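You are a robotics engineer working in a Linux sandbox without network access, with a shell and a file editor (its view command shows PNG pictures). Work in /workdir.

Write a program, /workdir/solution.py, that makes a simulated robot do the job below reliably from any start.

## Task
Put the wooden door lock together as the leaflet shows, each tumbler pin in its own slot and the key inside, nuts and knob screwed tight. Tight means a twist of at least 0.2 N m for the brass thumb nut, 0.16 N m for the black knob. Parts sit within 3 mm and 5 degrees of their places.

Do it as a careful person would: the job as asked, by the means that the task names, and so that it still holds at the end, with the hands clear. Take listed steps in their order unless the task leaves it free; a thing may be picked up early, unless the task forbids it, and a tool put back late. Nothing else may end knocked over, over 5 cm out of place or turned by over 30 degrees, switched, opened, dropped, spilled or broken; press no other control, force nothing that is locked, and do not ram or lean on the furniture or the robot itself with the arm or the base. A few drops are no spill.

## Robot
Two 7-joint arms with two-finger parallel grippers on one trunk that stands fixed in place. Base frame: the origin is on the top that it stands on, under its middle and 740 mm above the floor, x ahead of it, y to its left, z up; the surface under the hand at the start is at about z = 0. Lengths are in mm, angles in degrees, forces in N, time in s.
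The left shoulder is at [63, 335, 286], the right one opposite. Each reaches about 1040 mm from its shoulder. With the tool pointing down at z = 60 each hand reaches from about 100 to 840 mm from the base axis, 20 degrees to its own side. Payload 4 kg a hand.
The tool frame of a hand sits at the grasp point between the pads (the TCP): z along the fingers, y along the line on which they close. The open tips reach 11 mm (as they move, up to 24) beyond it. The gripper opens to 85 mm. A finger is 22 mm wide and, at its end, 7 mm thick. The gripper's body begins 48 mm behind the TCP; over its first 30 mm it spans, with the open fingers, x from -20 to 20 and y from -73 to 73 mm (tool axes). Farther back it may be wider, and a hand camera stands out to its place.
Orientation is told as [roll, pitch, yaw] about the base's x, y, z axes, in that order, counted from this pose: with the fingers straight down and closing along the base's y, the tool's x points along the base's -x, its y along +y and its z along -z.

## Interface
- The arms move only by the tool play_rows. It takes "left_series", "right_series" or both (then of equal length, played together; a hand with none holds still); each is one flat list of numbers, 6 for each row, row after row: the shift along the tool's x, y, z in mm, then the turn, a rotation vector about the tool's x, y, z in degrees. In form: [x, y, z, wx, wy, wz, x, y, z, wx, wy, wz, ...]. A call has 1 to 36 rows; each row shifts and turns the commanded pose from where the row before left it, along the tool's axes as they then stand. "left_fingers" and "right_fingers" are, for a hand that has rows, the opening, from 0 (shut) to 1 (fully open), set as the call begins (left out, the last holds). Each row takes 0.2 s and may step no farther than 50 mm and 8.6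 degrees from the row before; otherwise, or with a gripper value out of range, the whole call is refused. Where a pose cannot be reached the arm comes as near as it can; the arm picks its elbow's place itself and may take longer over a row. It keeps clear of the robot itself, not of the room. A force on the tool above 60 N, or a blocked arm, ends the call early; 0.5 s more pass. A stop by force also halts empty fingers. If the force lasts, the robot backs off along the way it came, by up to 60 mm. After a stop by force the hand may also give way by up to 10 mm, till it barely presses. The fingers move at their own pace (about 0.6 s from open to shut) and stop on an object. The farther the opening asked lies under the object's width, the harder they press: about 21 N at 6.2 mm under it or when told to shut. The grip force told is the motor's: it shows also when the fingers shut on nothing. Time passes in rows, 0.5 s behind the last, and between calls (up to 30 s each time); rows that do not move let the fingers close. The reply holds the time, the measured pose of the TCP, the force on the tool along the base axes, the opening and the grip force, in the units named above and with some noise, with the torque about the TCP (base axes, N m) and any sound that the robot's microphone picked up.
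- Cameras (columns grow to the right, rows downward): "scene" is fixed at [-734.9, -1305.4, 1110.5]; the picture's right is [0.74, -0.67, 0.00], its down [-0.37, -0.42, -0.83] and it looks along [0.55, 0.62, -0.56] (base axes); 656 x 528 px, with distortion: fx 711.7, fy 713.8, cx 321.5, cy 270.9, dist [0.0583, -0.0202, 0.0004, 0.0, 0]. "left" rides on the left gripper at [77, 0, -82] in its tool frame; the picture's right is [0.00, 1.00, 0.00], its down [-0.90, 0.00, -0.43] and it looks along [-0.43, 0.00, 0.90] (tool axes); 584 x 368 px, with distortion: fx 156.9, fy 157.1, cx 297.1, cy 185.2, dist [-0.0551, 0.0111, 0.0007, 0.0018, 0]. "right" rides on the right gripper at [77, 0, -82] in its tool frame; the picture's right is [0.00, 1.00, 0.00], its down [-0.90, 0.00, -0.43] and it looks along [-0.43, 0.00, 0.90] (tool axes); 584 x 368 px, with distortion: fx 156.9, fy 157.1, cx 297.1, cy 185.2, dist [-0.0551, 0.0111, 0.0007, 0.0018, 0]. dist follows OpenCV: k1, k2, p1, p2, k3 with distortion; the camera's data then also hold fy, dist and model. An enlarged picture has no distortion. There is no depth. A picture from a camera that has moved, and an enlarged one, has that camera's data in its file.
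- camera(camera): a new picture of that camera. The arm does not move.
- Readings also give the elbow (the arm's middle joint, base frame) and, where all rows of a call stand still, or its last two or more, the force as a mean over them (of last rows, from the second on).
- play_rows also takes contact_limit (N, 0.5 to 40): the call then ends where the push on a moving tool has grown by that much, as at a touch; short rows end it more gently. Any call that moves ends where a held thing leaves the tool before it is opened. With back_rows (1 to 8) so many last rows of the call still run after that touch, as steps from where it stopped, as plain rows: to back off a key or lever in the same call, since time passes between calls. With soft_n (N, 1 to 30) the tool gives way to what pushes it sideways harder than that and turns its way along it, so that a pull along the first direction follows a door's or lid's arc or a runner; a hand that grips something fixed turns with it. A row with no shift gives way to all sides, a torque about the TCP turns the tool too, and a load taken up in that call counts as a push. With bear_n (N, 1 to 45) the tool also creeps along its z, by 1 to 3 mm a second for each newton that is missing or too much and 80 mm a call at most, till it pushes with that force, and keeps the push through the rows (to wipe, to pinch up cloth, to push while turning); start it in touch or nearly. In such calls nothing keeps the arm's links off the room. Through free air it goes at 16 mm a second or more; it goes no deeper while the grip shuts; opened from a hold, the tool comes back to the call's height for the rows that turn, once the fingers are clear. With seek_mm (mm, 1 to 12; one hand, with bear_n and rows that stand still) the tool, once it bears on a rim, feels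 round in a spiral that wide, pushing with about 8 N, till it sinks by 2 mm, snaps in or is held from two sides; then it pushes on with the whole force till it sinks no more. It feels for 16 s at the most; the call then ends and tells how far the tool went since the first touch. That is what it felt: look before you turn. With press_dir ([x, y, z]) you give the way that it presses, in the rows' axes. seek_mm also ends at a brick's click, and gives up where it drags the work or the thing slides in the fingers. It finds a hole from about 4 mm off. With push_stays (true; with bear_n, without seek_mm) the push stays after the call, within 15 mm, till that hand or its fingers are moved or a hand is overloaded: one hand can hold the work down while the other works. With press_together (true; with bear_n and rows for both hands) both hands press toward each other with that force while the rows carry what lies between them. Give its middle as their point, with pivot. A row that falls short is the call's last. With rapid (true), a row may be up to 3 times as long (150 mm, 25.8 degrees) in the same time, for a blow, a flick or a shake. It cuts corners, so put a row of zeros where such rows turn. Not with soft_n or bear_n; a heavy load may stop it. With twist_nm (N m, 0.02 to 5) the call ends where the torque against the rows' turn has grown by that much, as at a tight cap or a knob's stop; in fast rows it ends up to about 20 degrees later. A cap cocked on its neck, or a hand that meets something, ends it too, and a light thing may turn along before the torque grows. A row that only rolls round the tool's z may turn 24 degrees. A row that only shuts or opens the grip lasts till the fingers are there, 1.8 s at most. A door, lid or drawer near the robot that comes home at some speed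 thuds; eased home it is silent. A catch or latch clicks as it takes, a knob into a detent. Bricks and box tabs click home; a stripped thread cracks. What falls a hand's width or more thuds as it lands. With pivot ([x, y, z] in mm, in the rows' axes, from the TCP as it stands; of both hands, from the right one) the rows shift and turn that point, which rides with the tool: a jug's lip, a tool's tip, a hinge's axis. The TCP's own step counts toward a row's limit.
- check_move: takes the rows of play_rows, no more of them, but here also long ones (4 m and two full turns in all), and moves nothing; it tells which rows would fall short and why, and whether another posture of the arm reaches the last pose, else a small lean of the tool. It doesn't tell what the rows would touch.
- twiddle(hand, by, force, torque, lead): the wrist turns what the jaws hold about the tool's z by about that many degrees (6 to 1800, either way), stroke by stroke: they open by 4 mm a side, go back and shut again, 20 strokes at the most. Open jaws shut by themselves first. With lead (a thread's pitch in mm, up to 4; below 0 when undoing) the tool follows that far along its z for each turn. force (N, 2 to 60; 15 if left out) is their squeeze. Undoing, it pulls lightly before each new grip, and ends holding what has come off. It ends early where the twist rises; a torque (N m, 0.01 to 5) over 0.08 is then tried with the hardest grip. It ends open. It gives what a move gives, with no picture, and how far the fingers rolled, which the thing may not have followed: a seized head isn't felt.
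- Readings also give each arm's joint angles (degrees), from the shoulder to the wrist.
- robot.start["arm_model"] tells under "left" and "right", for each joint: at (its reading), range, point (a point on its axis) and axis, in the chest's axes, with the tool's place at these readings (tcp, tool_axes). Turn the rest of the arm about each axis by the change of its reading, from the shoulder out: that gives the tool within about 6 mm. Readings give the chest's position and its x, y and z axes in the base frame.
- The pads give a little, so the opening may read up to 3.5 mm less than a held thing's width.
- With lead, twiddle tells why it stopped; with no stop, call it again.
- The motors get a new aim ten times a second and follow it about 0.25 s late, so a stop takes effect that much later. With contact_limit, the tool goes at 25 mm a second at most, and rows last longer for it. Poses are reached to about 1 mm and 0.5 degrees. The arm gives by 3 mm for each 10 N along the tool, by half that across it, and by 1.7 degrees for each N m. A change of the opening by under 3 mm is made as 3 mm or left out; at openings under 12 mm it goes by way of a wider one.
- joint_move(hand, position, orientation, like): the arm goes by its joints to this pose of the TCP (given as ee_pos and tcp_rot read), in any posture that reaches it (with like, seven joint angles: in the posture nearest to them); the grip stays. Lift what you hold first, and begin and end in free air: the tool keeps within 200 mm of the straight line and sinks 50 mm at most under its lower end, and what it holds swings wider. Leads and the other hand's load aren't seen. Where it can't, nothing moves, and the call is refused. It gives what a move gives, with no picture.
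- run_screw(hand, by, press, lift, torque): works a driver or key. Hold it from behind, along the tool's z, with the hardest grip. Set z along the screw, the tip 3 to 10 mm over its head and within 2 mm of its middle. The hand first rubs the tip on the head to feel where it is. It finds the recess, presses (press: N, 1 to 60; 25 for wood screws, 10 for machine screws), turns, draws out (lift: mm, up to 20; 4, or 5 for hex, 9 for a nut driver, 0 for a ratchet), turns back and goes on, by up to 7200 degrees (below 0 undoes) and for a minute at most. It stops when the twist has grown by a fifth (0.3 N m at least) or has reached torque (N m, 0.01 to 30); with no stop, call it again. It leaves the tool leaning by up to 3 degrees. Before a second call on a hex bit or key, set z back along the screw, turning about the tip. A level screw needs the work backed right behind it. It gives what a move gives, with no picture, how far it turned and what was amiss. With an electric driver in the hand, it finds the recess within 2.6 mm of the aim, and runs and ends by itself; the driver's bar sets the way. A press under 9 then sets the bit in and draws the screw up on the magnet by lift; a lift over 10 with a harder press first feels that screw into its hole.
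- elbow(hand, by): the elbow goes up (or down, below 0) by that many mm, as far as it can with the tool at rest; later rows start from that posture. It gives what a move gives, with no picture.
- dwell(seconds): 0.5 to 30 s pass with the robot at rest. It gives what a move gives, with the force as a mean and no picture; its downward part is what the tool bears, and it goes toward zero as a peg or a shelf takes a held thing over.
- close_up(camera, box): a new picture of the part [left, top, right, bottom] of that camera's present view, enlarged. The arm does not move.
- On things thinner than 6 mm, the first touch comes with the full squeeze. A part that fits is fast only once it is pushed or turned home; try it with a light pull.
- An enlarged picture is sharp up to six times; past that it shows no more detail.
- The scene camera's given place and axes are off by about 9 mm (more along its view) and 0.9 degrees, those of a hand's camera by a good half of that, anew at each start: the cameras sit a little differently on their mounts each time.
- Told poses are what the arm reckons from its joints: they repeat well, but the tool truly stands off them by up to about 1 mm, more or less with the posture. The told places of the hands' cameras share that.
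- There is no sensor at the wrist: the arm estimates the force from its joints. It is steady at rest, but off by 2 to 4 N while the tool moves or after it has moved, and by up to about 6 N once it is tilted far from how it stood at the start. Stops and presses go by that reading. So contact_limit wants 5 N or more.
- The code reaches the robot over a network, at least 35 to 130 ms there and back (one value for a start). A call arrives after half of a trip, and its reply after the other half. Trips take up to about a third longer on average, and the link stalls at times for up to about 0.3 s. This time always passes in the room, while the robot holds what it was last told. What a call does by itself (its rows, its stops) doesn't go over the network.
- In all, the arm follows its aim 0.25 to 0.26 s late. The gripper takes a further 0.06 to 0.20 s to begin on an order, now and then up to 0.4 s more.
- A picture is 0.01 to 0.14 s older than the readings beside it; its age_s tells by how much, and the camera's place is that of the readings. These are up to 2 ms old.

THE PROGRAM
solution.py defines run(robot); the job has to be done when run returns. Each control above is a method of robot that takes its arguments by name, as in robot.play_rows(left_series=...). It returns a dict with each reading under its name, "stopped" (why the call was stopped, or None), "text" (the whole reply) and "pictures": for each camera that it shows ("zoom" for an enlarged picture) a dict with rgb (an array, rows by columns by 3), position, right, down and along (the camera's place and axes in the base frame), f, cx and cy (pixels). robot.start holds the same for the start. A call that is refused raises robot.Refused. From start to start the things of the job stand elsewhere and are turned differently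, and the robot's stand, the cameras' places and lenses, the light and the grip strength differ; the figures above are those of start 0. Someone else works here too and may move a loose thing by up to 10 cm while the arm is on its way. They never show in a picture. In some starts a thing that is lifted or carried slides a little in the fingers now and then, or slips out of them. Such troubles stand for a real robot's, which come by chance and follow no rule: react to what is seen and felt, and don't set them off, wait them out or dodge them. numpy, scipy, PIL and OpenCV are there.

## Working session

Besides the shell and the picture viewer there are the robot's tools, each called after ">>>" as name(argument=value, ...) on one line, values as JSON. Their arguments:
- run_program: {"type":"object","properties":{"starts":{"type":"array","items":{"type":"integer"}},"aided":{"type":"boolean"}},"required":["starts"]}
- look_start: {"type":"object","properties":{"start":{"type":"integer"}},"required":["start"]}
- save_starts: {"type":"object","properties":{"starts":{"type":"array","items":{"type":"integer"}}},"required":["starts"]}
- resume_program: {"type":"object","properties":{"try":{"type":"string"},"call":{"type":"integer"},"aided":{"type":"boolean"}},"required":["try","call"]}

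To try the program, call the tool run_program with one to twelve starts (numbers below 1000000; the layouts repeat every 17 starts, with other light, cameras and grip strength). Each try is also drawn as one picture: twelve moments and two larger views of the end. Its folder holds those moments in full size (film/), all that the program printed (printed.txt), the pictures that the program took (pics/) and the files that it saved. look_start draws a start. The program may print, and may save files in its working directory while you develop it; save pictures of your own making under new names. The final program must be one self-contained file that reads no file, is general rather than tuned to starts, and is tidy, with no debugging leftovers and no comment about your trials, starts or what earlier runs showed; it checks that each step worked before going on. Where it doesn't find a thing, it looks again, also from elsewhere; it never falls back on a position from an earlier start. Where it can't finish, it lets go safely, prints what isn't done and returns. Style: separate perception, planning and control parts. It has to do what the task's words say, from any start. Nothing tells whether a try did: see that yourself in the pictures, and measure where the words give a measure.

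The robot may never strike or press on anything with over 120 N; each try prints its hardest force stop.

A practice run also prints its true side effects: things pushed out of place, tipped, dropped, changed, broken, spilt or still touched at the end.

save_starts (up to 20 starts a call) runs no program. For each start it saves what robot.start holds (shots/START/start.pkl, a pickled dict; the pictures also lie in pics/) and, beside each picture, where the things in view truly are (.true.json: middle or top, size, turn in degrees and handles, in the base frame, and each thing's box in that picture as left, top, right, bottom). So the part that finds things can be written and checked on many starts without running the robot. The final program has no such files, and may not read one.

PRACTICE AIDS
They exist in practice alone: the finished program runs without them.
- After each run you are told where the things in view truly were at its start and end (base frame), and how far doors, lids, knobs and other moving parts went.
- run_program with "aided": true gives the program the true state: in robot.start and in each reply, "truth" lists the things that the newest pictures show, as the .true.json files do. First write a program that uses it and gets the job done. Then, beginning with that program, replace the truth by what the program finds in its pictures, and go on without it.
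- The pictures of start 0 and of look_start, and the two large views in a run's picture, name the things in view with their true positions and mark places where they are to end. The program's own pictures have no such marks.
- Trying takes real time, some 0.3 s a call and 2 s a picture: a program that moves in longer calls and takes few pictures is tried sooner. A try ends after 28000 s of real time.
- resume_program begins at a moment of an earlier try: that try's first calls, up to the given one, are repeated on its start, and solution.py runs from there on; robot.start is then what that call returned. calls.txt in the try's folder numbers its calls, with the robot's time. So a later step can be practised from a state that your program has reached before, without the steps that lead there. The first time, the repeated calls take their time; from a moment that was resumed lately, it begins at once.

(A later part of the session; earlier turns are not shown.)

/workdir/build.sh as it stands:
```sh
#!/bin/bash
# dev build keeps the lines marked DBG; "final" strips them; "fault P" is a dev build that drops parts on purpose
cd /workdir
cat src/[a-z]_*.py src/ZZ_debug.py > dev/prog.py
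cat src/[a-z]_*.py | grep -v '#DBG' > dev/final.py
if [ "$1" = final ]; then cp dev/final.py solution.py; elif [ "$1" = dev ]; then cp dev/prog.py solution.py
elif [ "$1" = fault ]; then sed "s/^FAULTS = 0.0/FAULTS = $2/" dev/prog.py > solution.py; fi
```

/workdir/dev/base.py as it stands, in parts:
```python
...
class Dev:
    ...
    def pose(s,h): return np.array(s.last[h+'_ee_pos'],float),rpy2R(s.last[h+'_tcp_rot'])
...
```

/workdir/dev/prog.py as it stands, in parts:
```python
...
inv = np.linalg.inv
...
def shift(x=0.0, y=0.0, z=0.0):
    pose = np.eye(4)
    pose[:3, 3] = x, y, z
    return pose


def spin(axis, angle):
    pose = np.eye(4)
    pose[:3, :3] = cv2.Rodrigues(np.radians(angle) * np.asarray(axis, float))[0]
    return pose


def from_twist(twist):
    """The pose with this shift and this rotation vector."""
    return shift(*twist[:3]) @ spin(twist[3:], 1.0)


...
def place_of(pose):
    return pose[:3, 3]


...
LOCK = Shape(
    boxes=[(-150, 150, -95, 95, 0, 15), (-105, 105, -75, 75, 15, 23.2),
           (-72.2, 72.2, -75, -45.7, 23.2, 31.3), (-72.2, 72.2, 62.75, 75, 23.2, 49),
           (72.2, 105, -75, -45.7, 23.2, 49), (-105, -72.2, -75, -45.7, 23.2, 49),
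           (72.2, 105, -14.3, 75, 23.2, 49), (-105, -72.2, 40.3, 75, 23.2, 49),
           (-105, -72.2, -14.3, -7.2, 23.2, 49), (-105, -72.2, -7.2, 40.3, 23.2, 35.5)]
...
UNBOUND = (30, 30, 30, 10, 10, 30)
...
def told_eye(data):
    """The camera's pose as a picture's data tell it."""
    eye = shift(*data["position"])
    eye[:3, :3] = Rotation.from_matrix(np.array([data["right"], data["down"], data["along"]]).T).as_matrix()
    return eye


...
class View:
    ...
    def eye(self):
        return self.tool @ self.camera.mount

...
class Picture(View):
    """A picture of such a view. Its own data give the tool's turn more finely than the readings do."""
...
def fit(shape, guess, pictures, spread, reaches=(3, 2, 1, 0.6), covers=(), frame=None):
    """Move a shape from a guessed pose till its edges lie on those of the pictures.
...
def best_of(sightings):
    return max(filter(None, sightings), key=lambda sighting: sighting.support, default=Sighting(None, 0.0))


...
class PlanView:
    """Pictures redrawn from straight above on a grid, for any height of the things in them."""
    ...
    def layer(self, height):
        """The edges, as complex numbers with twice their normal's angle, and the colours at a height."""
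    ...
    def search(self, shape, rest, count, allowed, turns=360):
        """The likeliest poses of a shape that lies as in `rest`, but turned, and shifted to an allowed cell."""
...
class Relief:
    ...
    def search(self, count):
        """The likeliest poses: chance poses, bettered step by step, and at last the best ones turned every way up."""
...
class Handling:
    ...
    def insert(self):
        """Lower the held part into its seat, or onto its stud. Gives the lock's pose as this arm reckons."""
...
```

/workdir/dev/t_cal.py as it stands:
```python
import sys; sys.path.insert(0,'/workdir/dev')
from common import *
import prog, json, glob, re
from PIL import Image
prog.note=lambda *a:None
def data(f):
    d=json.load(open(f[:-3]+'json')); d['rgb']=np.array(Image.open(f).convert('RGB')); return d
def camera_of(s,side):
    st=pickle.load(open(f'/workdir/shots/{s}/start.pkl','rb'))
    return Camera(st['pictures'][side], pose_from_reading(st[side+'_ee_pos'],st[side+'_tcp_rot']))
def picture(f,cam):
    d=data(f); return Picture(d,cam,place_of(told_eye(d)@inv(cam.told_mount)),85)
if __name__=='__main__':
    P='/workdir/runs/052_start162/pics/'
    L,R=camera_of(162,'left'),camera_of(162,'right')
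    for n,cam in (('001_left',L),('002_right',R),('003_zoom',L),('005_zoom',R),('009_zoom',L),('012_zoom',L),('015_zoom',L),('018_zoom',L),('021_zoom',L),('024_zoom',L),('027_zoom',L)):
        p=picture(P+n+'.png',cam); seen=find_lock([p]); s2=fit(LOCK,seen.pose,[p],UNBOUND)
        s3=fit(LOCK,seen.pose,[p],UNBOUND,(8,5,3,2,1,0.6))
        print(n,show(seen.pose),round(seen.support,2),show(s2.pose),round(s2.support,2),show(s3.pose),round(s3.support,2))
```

```bash
cd /workdir; sed -n 1,330p src/e_job.py
```

```text
# ======================================================================================
# The job
# ======================================================================================

class Workshop:
    """What is known of the bench, and how the arms get about in it."""

    def __init__(self, robot):
        self.link = Link(robot)
        _LINK[:] = [self.link]  #DBG
        self.arms = {side: Arm(self.link, side) for side in ("left", "right")}
        self.parts = [Part(seat.kind) for kind in KINDS.values() for seat in SEATS if seat.kind is kind]
        self.lock = self.leaflet = None
        self.parks, self.bench, self.misses = {}, [], []

    def other(self, arm):
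        return next(other for other in self.arms.values() if other is not arm)

    def bodies(self, but=None):
        """The lock and the parts whose places are known."""
        parts = [(part.kind.shape, part.pose) for part in self.parts if part.pose is not None and part is not but]
        return [(LOCK, self.lock)] + parts

    def fixtures(self):
        """The leaflet and the wall behind it."""
        if self.leaflet is None:
            return []
        wall = carry(inv(self.lock), place_of(self.leaflet))[1] + LEAFLET_DEPTH
        return [(LEAFLET, self.leaflet), (Shape(boxes=[(-3e3, 3e3, wall, 3e3, 0, 3e3)]), self.lock)]

    def covers(self, but=None):
        """All that may hide something from a camera."""
        return self.bodies(but) + self.fixtures() + TRUNK

    def room(self, arm, but=None, parked=True):
        """An arm's room, with the other arm parked, or else as it stands."""
        other = self.other(arm)
        body = other.kinematics.body(self.parks[other] if parked else other.joints)
        return Room(arm.kinematics, self.bodies(but) + self.fixtures(), body, self.misses)

    def loose(self):
        """The parts that aren't in yet and whose places are known."""
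        return [part for part in self.parts if part.pose is not None and not part.seat]

    def neighbours(self, part):
        """The loose parts that lie close to one."""
        return [other for other in self.loose()
                if other is not part and is_near(part.kind, part.pose, other.kind.shape, other.pose)]

    def is_threaded(self, kind, pose):
        return any(on_stud(seat, pose, self.lock) for seat in SEATS if seat.kind is kind)

    def in_the_way(self, seat):
        """The parts to be taken off before a seat is filled, the topmost first: strays, and those of later steps."""
        def rank(part):
            return STEPS[part.kind.name], carry(part.pose, part.kind.shape.middle)[2]

        strays = [part for part in self.loose()
                  if not on_bench(part.kind, part.pose) and not self.is_threaded(part.kind, part.pose)]
        later = [part for part in self.parts if part.seat and part.seat.step > seat.step]
        return sorted(strays + later, key=rank, reverse=True)

    def note_place(self, part, pose):
        part.pose = shift(*place_of(pose)) if self.is_threaded(part.kind, pose) else settled(part.kind, pose)
        if on_bench(part.kind, part.pose):
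            self.bench.append(carry(part.pose, part.kind.shape.corners)[:, :2])

    def put_in(self, part, seat):
        part.pose, part.seat = self.lock @ seat.pose, seat

    def free_places(self, part, landing):
        """Poses on bare bench where a part could be set down as in `landing`: roomy ones near the lock first.

        The bench is known to reach to all that stands on it, and to be bare as far as the kit lies."""
        feet = [arm.kinematics.shoulder for arm in self.arms.values()] + list(carry(self.lock, LOCK.corners))
        feet += [] if self.leaflet is None else list(carry(self.leaflet, [(-210, 0, 0), (210, 0, 0)]))
        bench, things, places = Delaunay(np.concatenate(self.bench + [np.array(feet)[:, :2]])), self.covers(part), []
        spots = grid(np.arange(-560, 421 - part.kind.shape.radius, 35), np.arange(-250, 271, 35), [0])
        spots = carry(self.lock, sorted(spots, key=norm))
        yaws = [0] if part.kind.turns == ROUND and lean(landing) < 25 else range(0, 360, 45)
        for spot, yaw in itertools.product(spots[bench.find_simplex(spots[:, :2]) >= 0], yaws):
            pose = shift(*spot) @ spin(Z, heading(self.lock) + yaw) @ landing
            points = carry(pose, part.kind.shape.skin)
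            if (bench.find_simplex(points[:, :2]) >= 0).all() and (gap := clearance(points, things, 70, -np.inf)) >= 20:
                places.append((gap // 35, pose))
        return [pose for _, pose in sorted(places, key=lambda place: -place[0])]

    def travel(self, arm, joints, tool=None, load=None):
        """Take the arm to a posture along a clear way. `tool` is the exact pose to end in."""
        if tool is not None:
            joints = arm.kinematics.follow(joints, tool)
        for _ in range(3):
            for way in Router(self.room(arm, parked=False), arm.joints, joints, arm.opening, load).ways():
                stops = [(stop, None) for stop in way[:-1]] + [(way[-1], tool)]
                if len(way) > 2: note("  way", len(way))  #DBG
                reached = len(list(itertools.takewhile(lambda stop: arm.swing_to(*stop), stops)))
                if reached == len(stops):
                    return
                if reached:
                    break
        raise Setback(f"the {arm.side} arm finds no clear way")

    def is_parked(self, arm):
        return np.abs(arm.joints - self.parks[arm])[:6].max() < 8

    def park(self, arm):
        if not self.is_parked(arm):
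            self.travel(arm, np.r_[self.parks[arm][:6], np.clip(arm.joints[6], -100, 100)])

    def send(self, arm, joints, tool=None):
        """Get the other arm out of the way, and this one to a posture."""
        self.park(self.other(arm))
        self.travel(arm, joints, tool)


class Scout:
    """Takes the cameras about to find the lock and its parts."""

    SURVEYS = ((0, 0, 0), (-60, -115, 0), (110, 80, 0))

    def __init__(self, shop):
        self.shop, self.arm = shop, None

    def get_bearings(self):
        """Find the lock and the leaflet roughly, and choose where each arm is out of the way."""
        shop = self.shop
        for _ in range(4):
            pictures = [arm.picture() for arm in shop.arms.values()]
            rough = [find_lock([picture]) for picture in pictures]
            seen = best_of(find_lock([arm.picture(surroundings(LOCK, seen.pose, 40))])
                           for arm, seen in zip(shop.arms.values(), rough) if seen.support)
            note("lock", seen.support and show(seen.pose), seen.support)  #DBG
            if seen.support > LIKELY:
                shop.lock = levelled(seen.pose)
                shop.leaflet = find_leaflet(pictures, shop.lock)
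            if shop.leaflet is not None:
                break
            for arm in shop.arms.values():
                arm.move(lifted(arm.aim @ spin(Z, -np.sign(arm.joints[6] * arm.kinematics.sign) * 60), 25))
        if shop.lock is None:
            raise Setback("the lock's base is nowhere to be seen")
        for arm in shop.arms.values():
            shop.parks[arm] = shop.room(arm, parked=False).parking(carry(shop.lock, LOCK.corners))

    def calibrate(self, arm):
        """Measure where the camera sits on the hand, by looking at the lock from several sides."""
        shop, views, middle = self.shop, [], carry(self.shop.lock, LOCK.middle)
        wrists = np.sign(arm.joints[6]) * np.array([135, 45, -45, -135, -90, 0, 90])
        for wrist, (distance, aside) in zip(wrists, itertools.cycle(((290, 90), (240, -90), (290, -90), (240, 90)))):
            self.take_stand(middle, distance, [arm], lambda joints, _: abs(joints[6] - wrist) / 3, aside)
            picture = arm.picture(surroundings(LOCK, shop.lock))
            seen = find_lock([picture])
            seen = fit(LOCK, seen.pose, [picture], UNBOUND) if seen.support else seen
            note("view", seen.support)  #DBG
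            if seen.support > SURE:
                views.append((picture, seen.pose))
            if len(views) == 4:
                break
        if len(views) < 2:
            raise Setback(f"the {arm.side} camera can't make out the lock")
        arm.camera.mount, shop.lock = solve_mount(arm.camera, views)
        note("MOUNT", show(inv(arm.camera.told_mount) @ arm.camera.mount), show(shop.lock))  #DBG

    def stands(self, target, distance, arms, dislike=lambda joints, eye: 0.0, aside=0.0):
        """Where a camera sees the target from, as (cost, arm, posture)."""
        return [(cost + 6 * self.shop.is_parked(arm), arm, joints) for arm in arms
                for cost, joints in self.shop.room(arm).viewpoints(target, distance, arm.joints, dislike, aside)]

    def take_stand(self, target, distance, arms=None, *wishes):
        """Bring a camera to where it sees the target. Its arm is then the scout's arm."""
        options = self.stands(target, distance, arms or self.shop.arms.values(), *wishes)
        if not options:
            raise Setback("no camera gets a view of the place")
        _, self.arm, joints = min(options, key=lambda option: option[0])
        self.shop.send(self.arm, joints)
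        self.arm.open_wide()

    def look_over(self, spots, half, distance):
        """Close-ups of squares of the bench around the spots."""
        pictures, spots, arms = [], list(spots), self.shop.arms.values()
        square = grid([-half, 0, half], [-half, 0, half], [0]) @ self.shop.lock[:3, :3].T
        while options := [(*option, i) for i, spot in enumerate(spots) for option in self.stands(spot, distance, arms)]:
            _, arm, joints, i = min(options, key=lambda option: option[0])
            self.shop.send(arm, joints)
            arm.open_wide()
            view = View(arm.camera, arm.tool, arm.opening)
            seen = [k for k, spot in enumerate(spots) if k == i or (
                norm(spot[:2] - view.eye[:2, 3]) < 0.75 * distance and view.shows(spot + 0.9 * square).all())]
            pictures += [arm.picture(spots[k] + square) for k in seen]
            spots = [spot for k, spot in enumerate(spots) if k not in seen]
        return pictures

    def survey(self, offset=SURVEYS[0], first=False):
        """Look over the whole bench for the parts whose places aren't known. At first they are all upright."""
        shop = self.shop
        pictures = self.look_over(carry(shop.lock, grid([-560, -280, 0, 290], [-110, 180], [0]) + offset), 175, 400)
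        if first and shop.leaflet is not None:
            shop.leaflet = sight_leaflet(shop.leaflet, pictures)
        plan = PlanView(pictures, shop.lock, BENCH_RIM - 16, BENCH_REAR, 2.0, shop.covers())
        keep("stock", pictures, lock=shop.lock, leaflet=shop.leaflet, low=BENCH_RIM - 16, high=BENCH_REAR)  #DBG
        for part in shop.parts if first else ():
            seen = best_of(find_parts(part.kind, plan, shop.bodies(), [UPRIGHT], 10))
            note("stock", part.kind.name, seen.support and show(seen.pose), seen.support)  #DBG
            if seen.support > SURE:
                shop.note_place(part, seen.pose)
        for part in [part for part in shop.parts if part.pose is None]:
            leads = find_parts(part.kind, plan, shop.bodies(), part.kind.rests[:1 if first else None], 20)
            for lead in distinct(leads, 60, 180)[:4]:
                if part.pose is None:
                    self.hunt(part, place_of(lead.pose), reach=70, distance=220, least=LIKELY)

    def scan(self, arm, part, place, reach):
        """A plan of close-ups that would show a part on the bench within reach of a place."""
        radius, lock = part.kind.shape.radius, self.shop.lock
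        centre = levelled(lock @ shift(*np.maximum(carry(inv(lock), place)[:2], BENCH_RIM + reach)))
        half, view = reach + radius, View(arm.camera, arm.tool, arm.opening)
        count = int(np.ceil(half / max(110, 2 * radius)))
        steps = (2 * np.arange(count) + 1 - count) * half / count
        tile = grid([-1, 0, 1], [-1, 0, 1], [0, 0.3]) * (half / count + 10)
        tiles = [carry(centre, tile + offset) for offset in grid(steps, steps, [0])]
        pictures = [arm.picture(tile[view.shows(tile)]) for tile in tiles if view.shows(tile).sum() > 5]
        keep("wide", pictures, kind=part.kind.name, place=place, reach=reach, others=[(s.boxes, s.drums, p) for s, p in self.shop.covers(part)])  #DBG
        cell = 1.5 if radius < 30 else 2.0
        return PlanView(pictures, centre, (-half, -half), (half, half), cell, self.shop.covers(part))

    def search_bench(self, arm, part, plan):
        """Sightings of a part in close-ups of the spots where a plan seems to show it on the bench."""
        kind, sightings = part.kind, []
        for lead in distinct(find_parts(kind, plan, self.shop.bodies(part), kind.rests, 4), 5, 25)[:4]:
            picture = arm.picture(surroundings(kind.shape, lead.pose, 20))
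            seen = sight_loose(kind, lead.pose, picture, plan.covers)
            match = tint_match(kind, seen.pose, picture, bench_colour([plan]))
            sightings.append(Sighting(seen.pose, seen.support * match))
            note("lead", kind.name, show(lead.pose), lead.support, "->", show(seen.pose), seen.support, sightings[-1].support)  #DBG
            keep("lead", [picture], kind=kind.name, guess=lead.pose, pose=seen.pose)  #DBG
            if best_at_rest(kind, sightings).support > CLEAR:
                break
        return sightings

    def search_jointly(self, part, plans, leads, place, reach):
        """The best sighting of a part that may lie on other things, in the plans from several stands and a close-up."""
        kind, covers, stands, sightings = part.kind, plans[0].covers, [plan.pictures for plan in plans], []
        for lead in distinct(find_anyhow(kind, stands, place, reach + kind.shape.radius, covers, leads), 5, 25)[:3]:
            picture = self.arm.picture(surroundings(kind.shape, lead.pose, 15))
            seen = sight_jointly(kind, lead.pose, [picture, *itertools.chain(*stands[:-1])], covers)
            match = tint_match(kind, seen.pose, picture, bench_colour(plans))
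            sightings.append(Sighting(seen.pose, seen.support * (0.6 + 0.4 * match)))
            note("perch", kind.name, show(lead.pose), lead.support, "->", show(seen.pose), seen.support, match)  #DBG
            keep("perch", [picture], kind=kind.name, guess=lead.pose, pose=seen.pose)  #DBG
            if sightings[-1].support > BEYOND_DOUBT:
                break
        return best_of(sightings)

    def search_round(self, part, hint, place, reach, distance, least=0.0):
        """The best sighting of a part at a hinted pose or around a place, from up to three sides.

        One side will do for a part that is clearly as hinted or on the bench, or if no lead has the `least` support."""
        def nearness(_, eye):
            return sum(max(0.0, 110 - norm((eye - place_of(plan.pictures[0].eye))[:2])) / 3 for plan in plans)

        plans, leads = [], []
        for _ in range(3):
            with contextlib.suppress(Setback):
                self.take_stand(place * (1, 1, 0), distance, None, nearness)
                if hint is not None:
                    leads.append(self.glance(self.arm, part, hint))
                    if leads[-1].support > CLEAR and same_lie(part.kind.shape, hint, leads[-1].pose):
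                        return leads[-1]
                if (plan := self.scan(self.arm, part, place, reach)).bench:
                    plans.append(plan)
                    leads += self.search_bench(self.arm, part, plan)
            if best_at_rest(part.kind, leads).support > CLEAR or best_of(leads).support < least:
                return best_at_rest(part.kind, leads)
        if len(plans) < 2:
            return best_at_rest(part.kind, leads)
        return self.search_jointly(part, plans, [lead.pose for lead in leads], place, reach)

    def hunt(self, part, place, reach=170, distance=280, least=0.0):
        """Look for a part around a place, and once more from closer by where that leaves a doubt."""
        hint, part.pose = part.pose, None
        seen = self.search_round(part, hint, place, reach, distance, least)
        if max(least, DOUBTFUL) < seen.support < (SURE + CLEAR) / 2:
            place = carry(seen.pose, part.kind.shape.middle)
            seen = best_of([seen, self.search_round(part, seen.pose, place, 50, 220)])
        note("HUNT", part.kind.name, seen.support and show(seen.pose @ shift(*part.kind.shape.middle)), seen.support, true_of(part.kind, place if seen.pose is None else place_of(seen.pose)))  #DBG
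        if seen.support > SURE or (seen.support > FAIR and on_bench(part.kind, seen.pose)):
            self.shop.note_place(part, seen.pose)

    def recover(self, part, place):
        """Look for a part that has got away near a place, and at the loose ones that it may have pushed."""
        if part.pose is None or part.lost_at is None:
            part.lost_at = place
        self.hunt(part, place)
        for other in self.shop.neighbours(part) if part.pose is not None else ():
            with contextlib.suppress(Setback):
                self.check_resting(self.arm, other)

    def find(self, seat):
        """The parts that could go in a seat and whose places are known, after as many looks as that takes."""
        def known():
            return [part for part in self.shop.loose() if part.kind is seat.kind]

        part = next(part for part in self.shop.parts if part.kind is seat.kind and not part.seat)
        for offset, place in zip(self.SURVEYS, (place_of(self.shop.lock), part.lost_at, None)):
            if not known():
                self.survey(offset)
            if not known() and place is not None:
                self.hunt(part, place, reach=220, distance=330)
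        if not known():
            raise Setback(f"the {seat.kind.name} is nowhere to be seen")
        return known()

    def share_in_sight(self, arm, part):
        """How much of a part the arm's camera has in sight."""
        view = View(arm.camera, arm.tool, arm.opening)
        return view.shows(carry(part.pose, part.kind.shape.core + 2 * Z), self.shop.bodies(part)).mean()

    def glance(self, arm, part, pose):
        """The sighting of a loose part in a close-up of where it should be."""
        picture = arm.picture(surroundings(part.kind.shape, pose))
        seen = sight_loose(part.kind, pose, picture, self.shop.covers(part))
        note("resting", part.kind.name, show(inv(pose) @ seen.pose), seen.support)  #DBG
        keep("resting", [picture], kind=part.kind.name, guess=pose, pose=seen.pose)  #DBG
        return seen

    def check_resting(self, arm, part):
        """Look at a part that the hand is about to take, and for it if it isn't as it was."""
        known = part.pose
```

```bash
cd /workdir; sed -n 330,700p src/e_job.py
```

```text
        known = part.pose
        plain, least = (CLEAR, FAIR) if on_bench(part.kind, known) else (SURE, LIKELY)
        seen = self.glance(arm, part, known)
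        if seen.support < plain:
            other = best_at_rest(part.kind, self.search_bench(arm, part, self.scan(arm, part, place_of(known), 110)))
            seen = other if other.support > max(FAIR, seen.support + 0.05) else seen
        if seen.support < least:
            raise Setback(f"the {part.kind.name} isn't where it was")
        self.shop.note_place(part, seen.pose)

    def check_held(self, arm, part, held, covers=()):
        """Look at the part in the hand. Gives its pose in the tool's frame."""
        shape = part.kind.shape
        near = shape.skin[norm(carry(held, shape.skin), axis=1) < 110]
        picture = arm.picture(carry(arm.tool @ held, grid(*zip(near.min(0) - 8, near.max(0) + 8))))
        seen = sight_held(part.kind, picture.tool @ held, [picture], covers)
        note("held", part.kind.name, show(shift(0, 0, -18) @ inv(picture.tool) @ seen.pose @ inv(held) @ shift(0, 0, 18)), seen.support, arm.opening)  #DBG
        keep("held", [picture], kind=part.kind.name, guess=picture.tool @ held, pose=seen.pose)  #DBG
        if seen.support < LIKELY:
            raise Setback(f"the {part.kind.name} can't be made out in the hand")
        return inv(picture.tool) @ seen.pose

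    def check_lock(self, arm, point, covers=()):
        """Where the lock stands as this arm reckons in its present posture, above all around a point."""
        shop = self.shop
        covers = [(part.kind.shape, part.pose) for part in shop.parts if part.seat] + list(covers)
        view = View(arm.camera, arm.tool, arm.opening)
        edges = carry(shop.lock, LOCK.edges_from(carry(inv(shop.lock), place_of(view.eye)))[0])
        edges = edges[view.shows(edges, covers)]
        picture = arm.picture(np.r_[[point], edges[np.argsort(norm(edges - point, axis=1))[:250]]])
        frame = shift(*point) @ spin(Z, heading(shop.lock))
        seen = fit(LOCK, shop.lock, [picture], FIXED, (2.5, 1.5, 0.8, 0.5), covers, frame)
        note("lockfit", show(inv(shop.lock) @ seen.pose), seen.support)  #DBG
        keep("lockfit", [picture], guess=shop.lock, pose=seen.pose, covers=[(s.boxes, s.drums, p) for s, p in covers])  #DBG
        return seen.pose if seen.support > LIKELY else shop.lock

    def check_seated(self, arm, part, seat, lock):
        """Look at a part in a seat. Gives how far it is off, or None if it isn't seen there."""
        goal = lock @ seat.pose
        picture = arm.picture(surroundings(part.kind.shape, goal))
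        seen = sight_seated(seat, goal, picture, self.shop.bodies(part))
        note("CHECK", part.kind.name, show(inv(goal) @ seen.pose), seen.support)  #DBG
        keep("check", [picture], kind=part.kind.name, guess=goal, pose=seen.pose)  #DBG
        return seat_error(part.kind, seen.pose, goal) if seen.support > LIKELY else None

    def review(self):
        """Look over the parts that are in and in sight. Those that are found elsewhere count as loose again."""
        shop, middle = self.shop, carry(self.shop.lock, (0, 0, 45))
        self.take_stand(middle, 240)
        lock, doubtful = self.check_lock(self.arm, middle), []
        for part in [part for part in shop.parts if part.seat]:
            if self.share_in_sight(self.arm, part) > 0.15:
                error = self.check_seated(self.arm, part, part.seat, lock)
                doubtful += [part] * (error is None or not in_seat(error))
        for part in doubtful:
            seat, part.seat = part.seat, None
            self.hunt(part, place_of(part.pose), reach=60, distance=230)
            if part.pose is None or in_place(seat, part.pose, shop.lock):
                shop.put_in(part, seat)


class Handling:
    """One transfer of a part, from the hand's coming to its leaving."""

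    def __init__(self, shop, scout, transfer):
        self.shop, self.scout, self.transfer = shop, scout, transfer
        self.arm, self.part, self.seat = shop.arms[transfer.side], transfer.part, transfer.seat
        self.held = None
        self.opening = transfer.pick.opening

    def carry_out(self):
        if not self.take():
            return
        if self.transfer.put is None:
            self.leave_squared()
        elif not self.arm.holds(self.transfer.width):
            raise Setback(f"the fingers didn't close on the {self.part.kind.name}")
        elif self.seat is None:
            self.carry_over()
            self.set_down(self.transfer.put)
        elif on_stud(self.seat, self.part.pose, self.shop.lock):
            self.finish(self.shop.lock, again=True)
        else:
            self.carry_over()
            self.finish(self.insert())

    def take(self):
        """Close the fingers on the part. Tells whether it still lay as planned."""
        arm, part, pick = self.arm, self.part, self.transfer.pick
        on_part = inv(part.pose) @ pick.pose @ pick.hold
        planned = part.pose @ on_part
        self.shop.send(arm, pick.posture, above(planned, pick.rise))
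        arm.set_fingers(pick.opening)
        self.scout.check_resting(arm, part)
        tool = part.pose @ self.unturned(on_part, planned)
        if not alike(tool, planned, 6, 6):
            return False
        arm.move(above(tool, min(LAST_STRETCH, pick.rise)))
        if arm.feel(tool):
            raise Setback(f"the fingers met something on their way to the {part.kind.name}")
        if self.scout.share_in_sight(arm, part) > 0.4:
            seen = self.scout.glance(arm, part, part.pose)
            if seen.support < LIKELY or not alike(UPRIGHT, seat_error(part.kind, seen.pose, part.pose), 4, 5):
                raise Setback(f"the {part.kind.name} has been moved")
        arm.set_fingers(0)
        note("gripped", arm.opening, arm.reading("gripper_force"))  #DBG
        return True

    def leave_squared(self):
        """Let go of a part that the fingers have only turned into line, and see how it lies."""
        self.part.pose = self.transfer.pick.pose
        self.let_go(self.transfer.pick)
        self.scout.check_resting(self.arm, self.part)

    def unturned(self, on_part, planned):
        """The tool's pose on the part, for the turn of the part that is nearest to the plan."""
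        turns = range(0, 360, 2) if self.part.kind.turns == ROUND else self.part.kind.turns
        return max((spin(Z, turn) @ on_part for turn in turns), key=lambda pose: np.trace(
            (inv(planned) @ self.part.pose @ pose)[:3, :3]))

    def load(self):
        """Points of the held part in the tool's frame, or None."""
        return None if self.held is None else carry(self.held, self.part.kind.shape.skin)

    def rise(self, height):
        arm = self.arm
        arm.move(self.shop.room(arm, self.part).way_up(arm.aim, height, arm.opening, self.load()), 20)

    def carry_over(self):
        arm, pick = self.arm, self.transfer.pick
        self.held, self.part.pose = inv(pick.hold), None
        self.rise(pick.rise)
        self.held = self.scout.check_held(arm, self.part, self.held)
        inject(self)  #DBG
        self.bring(self.transfer.put)

    def bring(self, access):
        """Carry the part over the place where it is to go."""
        hover = lifted(access.pose @ inv(self.held), access.rise)
        self.shop.travel(self.arm, access.posture, hover, self.load())

    def let_go(self, access):
        arm, self.held, self.opening = self.arm, None, access.opening
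        arm.move(lifted(arm.aim, max(0.0, arm.tool[2, 3] - arm.aim[2, 3])))
        arm.set_fingers(access.opening)
        hold = arm.aim
        arm.move(above(hold, 14), 5)
        if lean(hold @ spin(X, 90)) < 85:
            arm.move(above(hold, LAST_STRETCH), 5)
        arm.move(above(hold, access.rise), 20)

    def set_down(self, access):
        arm = self.arm
        self.held = self.scout.check_held(arm, self.part, self.held)
        tool = access.pose @ inv(self.held)
        if arm.feel(lifted(tool, 5)) and arm.tool[2, 3] > tool[2, 3] + 7:
            raise Setback(f"something is in the way of the {self.part.kind.name}")
        arm.feel(lifted(tool, -2), 1.5)
        self.let_go(access)
        self.shop.note_place(self.part, fallen(self.part.kind, access.pose))
        self.scout.check_resting(arm, self.part)

    def insert(self):
        """Lower the held part into its seat, or onto its stud. Gives the lock's pose as this arm reckons."""
        arm, part, seat, scout = self.arm, self.part, self.seat, self.scout
        local = inv(self.shop.lock) @ self.transfer.put.pose
        depth = seat.rim - local[2, 3]

        def error():
            return inv(lock @ local) @ arm.tool @ self.held

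        def is_in():
            return error()[2, 3] < (depth - 2.5 if seat.thread else 1.5) and lean(error()) < 3

        for nudge in ((0, 0), (0, 0), (0.6, 0.6), (-0.6, -0.6), (0.6, -0.6), (-0.6, 0.6)):
            for height in (depth + 4, depth + 3):
                self.held = scout.check_held(arm, part, self.held)
                point = place_of(arm.tool) * (1, 1, 0) + seat.rim * Z
                lock = scout.check_lock(arm, point, [(part.kind.shape, arm.tool @ self.held)])
                tool = lock @ shift(*nudge) @ local @ inv(self.held)
                note("off", show(error()))  #DBG
                arm.move(lifted(tool, height), 15)
            touched = arm.feel(lifted(tool, 4), 2.5) or arm.feel(lifted(tool, -2), 1.5)
            note("down", touched, show(error()), arm.reading("wrist_force"))  #DBG
            if seat.thread and touched and not is_in():
                arm.seek()
            self.held = scout.check_held(arm, part, self.held, self.shop.bodies())
            note("seated", show(error()))  #DBG
            if is_in():
                return lock
            arm.move(lifted(arm.aim, depth + 12 - error()[2, 3]), 10)
        raise Setback(f"the {part.kind.name} doesn't go in")

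    def screw(self, point):
        """Screw the part down to its seat at this point."""
        self.held, self.opening = None, self.transfer.put.opening
        self.part.twist = Screwing(self.arm, self.transfer, point, self.part.pose[2, 3] - point[2]).carry_out()
        print(f"The {self.part.kind.name} bears a twist of {self.part.twist:.2f} N m.")

    def finish(self, lock, again=False):
        """Screw the part tight if it has a thread, let go of it and see that it sits.

        A screwed part that is barely tight, or seems to stand a little high, is left to be taken anew, but once."""
        part, seat = self.part, self.seat
        if seat.thread:
            part.pose = part.pose if self.held is None else self.arm.tool @ self.held
            lock = shift(*(place_of(part.pose) - place_of(lock @ seat.pose))[:2]) @ lock
            self.screw(place_of(lock @ seat.pose))
        self.let_go(self.transfer.put)
        part.pose = lock @ seat.pose
        error = self.scout.check_seated(self.arm, part, seat, lock)
        if error is None or not (seat.thread or in_seat(error)):
            raise Setback(f"the {part.kind.name} doesn't sit")
        doubtful = seat.thread and (error[2, 3] > 1.2 or part.twist < Screwing.SAFETY * seat.thread.twist)
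        if doubtful and (not again or error[2, 3] > 2.6):
            part.pose = lifted(part.pose, max(error[2, 3], 0.0))
        else:
            self.shop.put_in(part, seat)

    def back_out(self):
        """After a setback: put down what is still held, get the hand clear, and look for the part."""
        arm, part = self.arm, self.part
        if self.held is not None:
            arm.set_fingers(0)
            if arm.holds(self.transfer.width):
                self.put_back()
        place = place_of(arm.tool if part.pose is None else part.pose)
        arm.set_fingers(max(self.opening, arm.opening))
        if arm.aim[2, 3] < 110:
            arm.move(above(arm.aim, 15), 5)
        self.rise(max(5.0, 125 - arm.aim[2, 3]))
        self.scout.recover(part, place)

    def put_back(self):
        """Set the part down where it came from or, failing that, right where the hand is."""
        arm = self.arm
        with contextlib.suppress(Setback):
            self.rise(np.clip(CLEAR_OF_STUDS - carry(arm.aim, self.load())[:, 2].min(), 1, 60))
            self.bring(self.transfer.pick)
        if arm.holds(self.transfer.width):
            arm.feel(lifted(arm.aim, -carry(arm.aim, self.load())[:, 2].min() - 2))
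        self.held = None


class Job:
    """The leaflet's steps, one after another."""

    TRIES, DEAD_END = 20, 5
    REVIEWED_STEPS = (3, 4)

    def __init__(self, robot):
        self.shop = Workshop(robot)
        self.scout = Scout(self.shop)
        self.review_due = False

    def empty_seats(self):
        return [seat for seat in SEATS if not any(part.seat is seat for part in self.shop.parts)]

    def slack_parts(self):
        return [part for part in self.shop.parts
                if part.seat and part.seat.thread and part.twist < part.seat.thread.twist]

    def choose(self, parts, ways):
        """The best transfer of any of the parts, by the first of the planner's ways that yields one. Or None."""
        shop, planners = self.shop, []
        joints = {side: arm.joints for side, arm in shop.arms.items()}
        for part in parts:
            rooms = {side: shop.room(arm, part) for side, arm in shop.arms.items()}
            seat = next(seat for seat in self.empty_seats() if seat.kind is part.kind)
            planners.append(Planner(rooms, joints, part, seat, shop.lock, shop.free_places))
        return next(filter(None, (cheapest(map(way, planners)) for way in ways)), None)

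    def plan(self, seat):
        """The next transfer towards filling a seat, or None if the work has to be looked at anew."""
        shop, parts = self.shop, self.scout.find(seat)
        for part in parts:
            if in_place(seat, part.pose, shop.lock):
                return shop.put_in(part, seat)
        if in_the_way := shop.in_the_way(seat):
            parts, ways = in_the_way[:1], [Planner.relay, Planner.righting]
            parts[0].seat = None
        elif self.review_due:
            self.review_due = False
            return self.scout.review()
        elif threaded := [part for part in parts if on_stud(seat, part.pose, shop.lock)]:
            parts, ways = threaded, [Planner.resumed]
        else:
            ways = [Planner.direct, Planner.relay, Planner.skewed, Planner.righting]
        transfer = self.choose(parts, ways) or self.choose(shop.neighbours(parts[0]), [Planner.righting])
        if transfer is None:
            shop.misses.clear()
            self.scout.recover(parts[0], place_of(parts[0].pose))
            raise Setback(f"no hand gets at the {parts[0].kind.name}")
        return transfer

    def advance(self, seat):
        transfer = self.plan(seat)
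        if transfer:
            note("PLAN", transfer.part.kind.name, transfer.side, "relay" * (transfer.seat is None), "tilt", lean(transfer.pick.pose @ transfer.pick.hold), transfer.put and (round(lean(transfer.put.pose @ transfer.put.hold)), round(lean(transfer.put.pose)), transfer.put.opening, transfer.put.sweep), transfer.cost, transfer.pick.opening)  #DBG
            handling = Handling(self.shop, self.scout, transfer)
            try:
                handling.carry_out()
            except TROUBLES as setback:
                note("SETBACK", repr(setback), show(handling.arm.tool), handling.arm.opening)  #DBG
                print(f"Trying again: {setback}.")
                save_state(self.shop, handling)  #DBG
                self.shop.misses.append(transfer.pick.pose @ transfer.pick.hold)
                self.review_due |= transfer.part.pose is None and not seat.thread and seat is not SEATS[0]
                handling.back_out()

    def prepare(self):
        self.scout.get_bearings()
        for arm in self.shop.arms.values():
            self.scout.calibrate(arm)
        self.scout.survey(first=True)

    def assemble(self):
        tries = Counter()
        while seats := self.empty_seats():
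            seat = seats[0]
            tries[id(seat)] += 1
            if tries[id(seat)] > self.TRIES:
                raise Setback(f"the {seat.kind.name} won't go in its place")
            save_state(self.shop)  #DBG
            try:
                self.advance(seat)
                step_done = all(other.step > seat.step for other in self.empty_seats())
                self.review_due |= step_done and seat.step in self.REVIEWED_STEPS
            except TROUBLES as setback:
                tries[id(seat)] += self.DEAD_END
                note("SETBACK outer", repr(setback))  #DBG
                print(f"Trying again: {setback}.")

    def withdraw(self):
        """Get both hands clear of the work."""
        for arm in self.shop.parks:
            with contextlib.suppress(Setback):
                self.shop.park(arm)


def run(robot):
    job = Job(robot)
    try:
        job.prepare()
        job.assemble()
        print("All parts of the lock are in.")
    except TROUBLES as setback:
        note("FAILED", repr(setback))  #DBG
        print(f"Given up: {setback}. Not in place: {', '.join(seat.kind.name for seat in job.empty_seats())}.")
    for part in job.slack_parts():
        print(f"Not tight enough: the {part.kind.name}, at {part.twist:.2f} N m.")
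    job.withdraw()
    note("MEMORY", __import__("resource").getrusage(0).ru_maxrss // 1024)  #DBG
```

```bash
cd /workdir; cat dev/common.py | head -60; ls runs | tail -30; ls runs/052_start162 runs/052_start162/pics | head -80; cat runs/052_start162/printed.txt; ls shots | wc -l; ls shots | tr '\n' ' '
```

```text
import sys,pickle,time,json,glob; sys.path.insert(0,'/workdir/dev')
from prog import *
def truth(s):
    T={}
    for c in ['scene','left','right']:
        for t in json.load(open(f'/workdir/shots/{s%17}/pics/000_{c}.true.json'))['things']: T[(t['name'],tuple(t['centre']))]=t
    return list(T.values())
SH={'notched sliding bar':BAR,'toothed wooden key':KEY,'lock front board':BOARD,'brass thumb nut':NUT,'black knob':KNOB,**{c+' tumbler pin':PINS[c] for c in PINS}}
def tpose(t): return shift(*t['centre'][:2])@spin(Z,t['yaw'])
def surveys():
    for f in sorted(glob.glob('/workdir/runs/012*/survey.pkl')+glob.glob('/workdir/runs/*/k/*survey.pkl')):
        s=int(f.split('start')[1].split('/')[0]); d=pickle.load(open(f,'rb'))
        yield s,d,[unpack(p) for p in d['pictures']]
def overlay(p,items,k=1):
    im=cv2.resize(p.rgb,None,fx=k,fy=k,interpolation=cv2.INTER_CUBIC) if k!=1 else p.rgb.copy()
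    for shape,pose,col in items:
        P,_=shape.edges_from(carry(inv(pose),place_of(p.eye))); P=carry(pose,P); P=P[p.shows(P)]
        for q in p.project(P): cv2.circle(im,tuple(np.round((q*k+(k-1)/2)*16).astype(int).tolist()),10,col,-1,cv2.LINE_AA,4)
    return im
def save(ims,cols,name='a'):
    h=max(i.shape[0] for i in ims); w=max(i.shape[1] for i in ims)
    M=np.zeros((h*((len(ims)+cols-1)//cols),w*cols,3),np.uint8)
    for i,im in enumerate(ims): M[(i//cols)*h:(i//cols)*h+im.shape[0],(i%cols)*w:(i%cols)*w+im.shape[1]]=im
    cv2.imwrite(f'/workdir/pics/{name}.png',M[...,::-1])
046_start141
046_start142
046_start143
046_start144
046_start145
046_start146
046_start147
046_start148
046_start149
046_start150
046_start151
047_start141
049_start141
050_start141
051_start140
051_start141
051_start148
051_start151
052_start152
052_start153
052_start154
052_start155
052_start156
052_start157
052_start158
052_start159
052_start160
052_start161
052_start162
052_start163
runs/052_start162:
calls.txt
film
film.png
pics
printed.txt
solution.py

runs/052_start162/pics:
000_left.json
000_left.png
000_right.json
000_right.png
000_scene.json
000_scene.png
001_left.json
001_left.png
002_right.json
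002_right.png
003_zoom.json
003_zoom.png
005_zoom.json
005_zoom.png
009_zoom.json
009_zoom.png
012_zoom.json
012_zoom.png
015_zoom.json
015_zoom.png
018_zoom.json
018_zoom.png
021_zoom.json
021_zoom.png
024_zoom.json
024_zoom.png
027_zoom.json
027_zoom.png
Given up: the left camera can't make out the lock. Not in place: bar, red pin, cream pin, black pin, yellow pin, key, front board, nut, nut, nut, nut, knob.
19
0 1 10 11 12 13 14 141 15 16 162 2 3 4 5 6 7 8 9 
```

>>> save_starts(starts=[152,153,154,155,156,157,158,159,160,161,163])

```text
shots/152: start.pkl, pics/000_scene.true.json, pics/000_right.true.json, pics/000_left.true.json
shots/153: start.pkl, pics/000_scene.true.json, pics/000_right.true.json, pics/000_left.true.json
shots/154: start.pkl, pics/000_scene.true.json, pics/000_right.true.json, pics/000_left.true.json
shots/155: start.pkl, pics/000_scene.true.json, pics/000_right.true.json, pics/000_left.true.json
shots/156: start.pkl, pics/000_scene.true.json, pics/000_right.true.json, pics/000_left.true.json
shots/157: start.pkl, pics/000_scene.true.json, pics/000_right.true.json, pics/000_left.true.json
shots/158: start.pkl, pics/000_scene.true.json, pics/000_right.true.json, pics/000_left.true.json
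shots/159: start.pkl, pics/000_scene.true.json, pics/000_right.true.json, pics/000_left.true.json
shots/160: start.pkl, pics/000_scene.true.json, pics/000_right.true.json, pics/000_left.true.json
shots/161: start.pkl, pics/000_scene.true.json, pics/000_right.true.json, pics/000_left.true.json
shots/163: start.pkl, pics/000_scene.true.json, pics/000_right.true.json, pics/000_left.true.json
```

```bash
cd /workdir; head -60 runs/052_start152/calls.txt | cut -c1-170; cat runs/052_start152/pics/009_zoom.json; cat dev/ed.py
```

```text
1 0.1 s camera
2 0.2 s camera
3 16.7 s close_up
4 20.4 s close_up
5 31.2 s joint_move
6 36.0 s joint_move
7 36.1 s close_up
8 46.0 s joint_move
9 46.2 s close_up
10 56.7 s joint_move
11 56.8 s close_up
12 67.2 s joint_move
13 67.3 s close_up
14 76.1 s joint_move
15 81.7 s joint_move
16 81.8 s close_up
17 92.2 s joint_move
18 92.3 s close_up
19 100.6 s joint_move
20 100.7 s close_up
21 109.9 s joint_move
22 110.0 s close_up
23 117.3 s joint_move
24 117.4 s close_up
25 117.6 s close_up
26 121.2 s joint_move
27 121.3 s close_up
28 121.4 s close_up
29 125.9 s joint_move
30 126.0 s close_up
31 128.4 s joint_move
32 130.1 s joint_move
33 130.2 s close_up
34 134.9 s joint_move
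35 139.2 s joint_move
36 141.1 s joint_move
37 141.2 s close_up
38 141.4 s close_up
39 176.9 s joint_move
40 178.2 s play_rows
41 178.3 s close_up
42 179.4 s play_rows
43 181.8 s play_rows
44 181.9 s close_up
45 184.1 s play_rows
46 185.7 s play_rows
47 185.8 s close_up
48 188.6 s joint_move
49 191.1 s joint_move
50 191.2 s close_up
51 191.8 s close_up
52 193.2 s play_rows
53 193.4 s close_up
54 193.9 s close_up
55 195.0 s play_rows
56 197.8 s play_rows
57 199.4 s play_rows
58 199.5 s close_up
59 201.9 s play_rows
60 202.0 s close_up
{"position": [204.9, -198.5, 321.7], "right": [0.504, 0.8637, 0.0016], "down": [0.7802, -0.4559, 0.4284], "along": [0.3708, -0.2146, -0.9036], "f": 224.3, "cx": 212.5, "cy": 285.6, "age_s": 0.112}a,b,c,d,e=[f'/workdir/src/{n}.py' for n in ('a_models','b_perception','c_planning','d_control','e_job')]
def sub(path, old, new):
    s=open(path).read()
    assert s.count(old)==1, (path, old, s.count(old))
    open(path,'w').write(s.replace(old,new))
def span(path, first, after, new):
    s=open(path).read()
    assert s.count(first)==1, (first, s.count(first))
    i=s.index(first); j=s.index(after,i) if after else len(s)
    open(path,'w').write(s[:i]+new+s[j:])
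```

```bash
cd /workdir; cat > dev/t_cal2.py <<'EOF'
import sys; sys.path.insert(0,'/workdir/dev')
from t_cal import *
import os
def cal_files(run):
    calls=[l.split() for l in open(f'/workdir/runs/{run}/calls.txt')]
    out=[]
    for i,c in enumerate(calls[4:40],4):
        if c[-1]=='close_up' and calls[i-1][-1]=='joint_move' and (i+1>=len(calls) or calls[i+1][-1]=='joint_move'):
            if i+1>=len(calls) or float(calls[i+1][1])-float(c[1])>5: out.append(f'/workdir/runs/{run}/pics/{int(c[0]):03d}_zoom.png')
    return [f for f in out[:8] if os.path.exists(f)]
def perturbed(f,cam,twist):
    d=data(f); eye=told_eye(d)@from_twist(twist)
    d.update(position=eye[:3,3],right=eye[:3,0],down=eye[:3,1],along=eye[:3,2])
    return Picture(d,cam,place_of(eye@inv(cam.told_mount)),85)
def old(p):
    plan = PlanView([p], np.eye(4), (100, -700), (900, 700), 5.0)
    guesses = [lead.pose for lead in plan.search(LOCK, np.eye(4), 10, plan.layer(30.0)[2])]
    guesses += [guess @ spin(Z, 180) for guess in guesses[:4]]
    seen= best_of(fit(LOCK, guess, [p], (30, 30, 6, 0.5, 0.5, 30), (8, 5, 3, 2)) for guess in guesses)
    return seen, fit(LOCK, seen.pose, [p], UNBOUND)
def at(p,h,spread=(30,30,6,0.5,0.5,30)):
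    plan = PlanView([p], shift(0,0,h), (100, -700), (900, 700), 5.0)
    guesses = [lead.pose for lead in plan.search(LOCK, np.eye(4), 10, plan.layer(30.0)[2])]
    guesses += [guess @ spin(Z, 180) for guess in guesses[:4]]
    seen= best_of(fit(LOCK, guess, [p], spread, (8, 5, 3, 2)) for guess in guesses)
    return seen, fit(LOCK, seen.pose, [p], UNBOUND)
if __name__=='__main__':
    for s in map(int,sys.argv[1:]):
        cam=camera_of(s,'left')
        for f in cal_files(f'052_start{s}'):
            p=perturbed(f,cam,np.zeros(6)); line=f'{s} {f[-12:-9]}'
            for h in (0,-12,12):
                t=time.time(); a,b=at(p,h); line+=f' | {h}: {a.support:.2f} {b.support:.2f} z{b.pose[2,3]:5.1f} ({time.time()-t:.1f}s)'
            print(line,flush=True)
EOF
./build.sh; OMP_NUM_THREADS=1 timeout 560 python dev/t_cal2.py 162 152 153 > /tmp/c1.txt & OMP_NUM_THREADS=1 timeout 560 python dev/t_cal2.py 154 155 156 > /tmp/c2.txt; wait; cat /tmp/c1.txt /tmp/c2.txt
```

```text
162 009 | 0: 0.47 0.51 z -7.7 (2.8s) | -12: 0.88 0.88 z-11.2 (2.9s) | 12: 0.39 0.40 z  9.9 (2.7s)
162 015 | 0: 0.36 0.39 z-12.4 (2.7s) | -12: 0.90 0.91 z-11.9 (2.7s) | 12: 0.37 0.37 z  8.6 (2.7s)
152 009 | 0: 0.87 0.87 z -4.4 (3.9s) | -12: 0.87 0.87 z -4.4 (3.1s) | 12: 0.34 0.36 z  9.4 (3.0s)
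152 018 | 0: 0.89 0.90 z -4.8 (2.5s) | -12: 0.89 0.90 z -4.8 (2.5s) | 12: 0.34 0.35 z 10.0 (2.3s)
153 009 | 0: 0.81 0.82 z  0.5 (2.7s) | -12: 0.39 0.41 z-11.9 (2.8s) | 12: 0.81 0.82 z  0.5 (3.0s)
153 018 | 0: 0.83 0.86 z -2.4 (3.1s) | -12: 0.84 0.86 z -2.4 (4.4s) | 12: 0.35 0.39 z  3.6 (4.1s)
153 022 | 0: 0.85 0.86 z  4.1 (4.6s) | -12: 0.32 0.34 z -9.7 (3.1s) | 12: 0.85 0.86 z  4.2 (3.1s)
154 009 | 0: 0.92 0.92 z -0.7 (2.8s) | -12: 0.92 0.92 z -0.7 (3.2s) | 12: 0.55 0.92 z -0.7 (2.7s)
154 018 | 0: 0.91 0.92 z  2.3 (2.5s) | -12: 0.75 0.92 z  2.3 (2.4s) | 12: 0.91 0.92 z  2.3 (2.3s)
154 022 | 0: 0.83 0.84 z  6.2 (2.8s) | -12: 0.30 0.33 z -4.5 (3.7s) | 12: 0.83 0.84 z  6.2 (3.8s)
155 009 | 0: 0.88 0.88 z -6.3 (3.3s) | -12: 0.88 0.88 z -6.3 (2.9s) | 12: 0.38 0.39 z 14.9 (2.7s)
155 018 | 0: 0.84 0.84 z -6.7 (2.5s) | -12: 0.84 0.84 z -6.7 (2.6s) | 12: 0.37 0.37 z 10.2 (2.8s)
156 009 | 0: 0.90 0.90 z  3.0 (4.1s) | -12: 0.90 0.90 z  3.0 (4.4s) | 12: 0.90 0.90 z  3.0 (4.0s)
156 018 | 0: 0.91 0.92 z  3.1 (2.8s) | -12: 0.40 0.40 z-15.0 (4.3s) | 12: 0.91 0.92 z  3.1 (3.3s)
```

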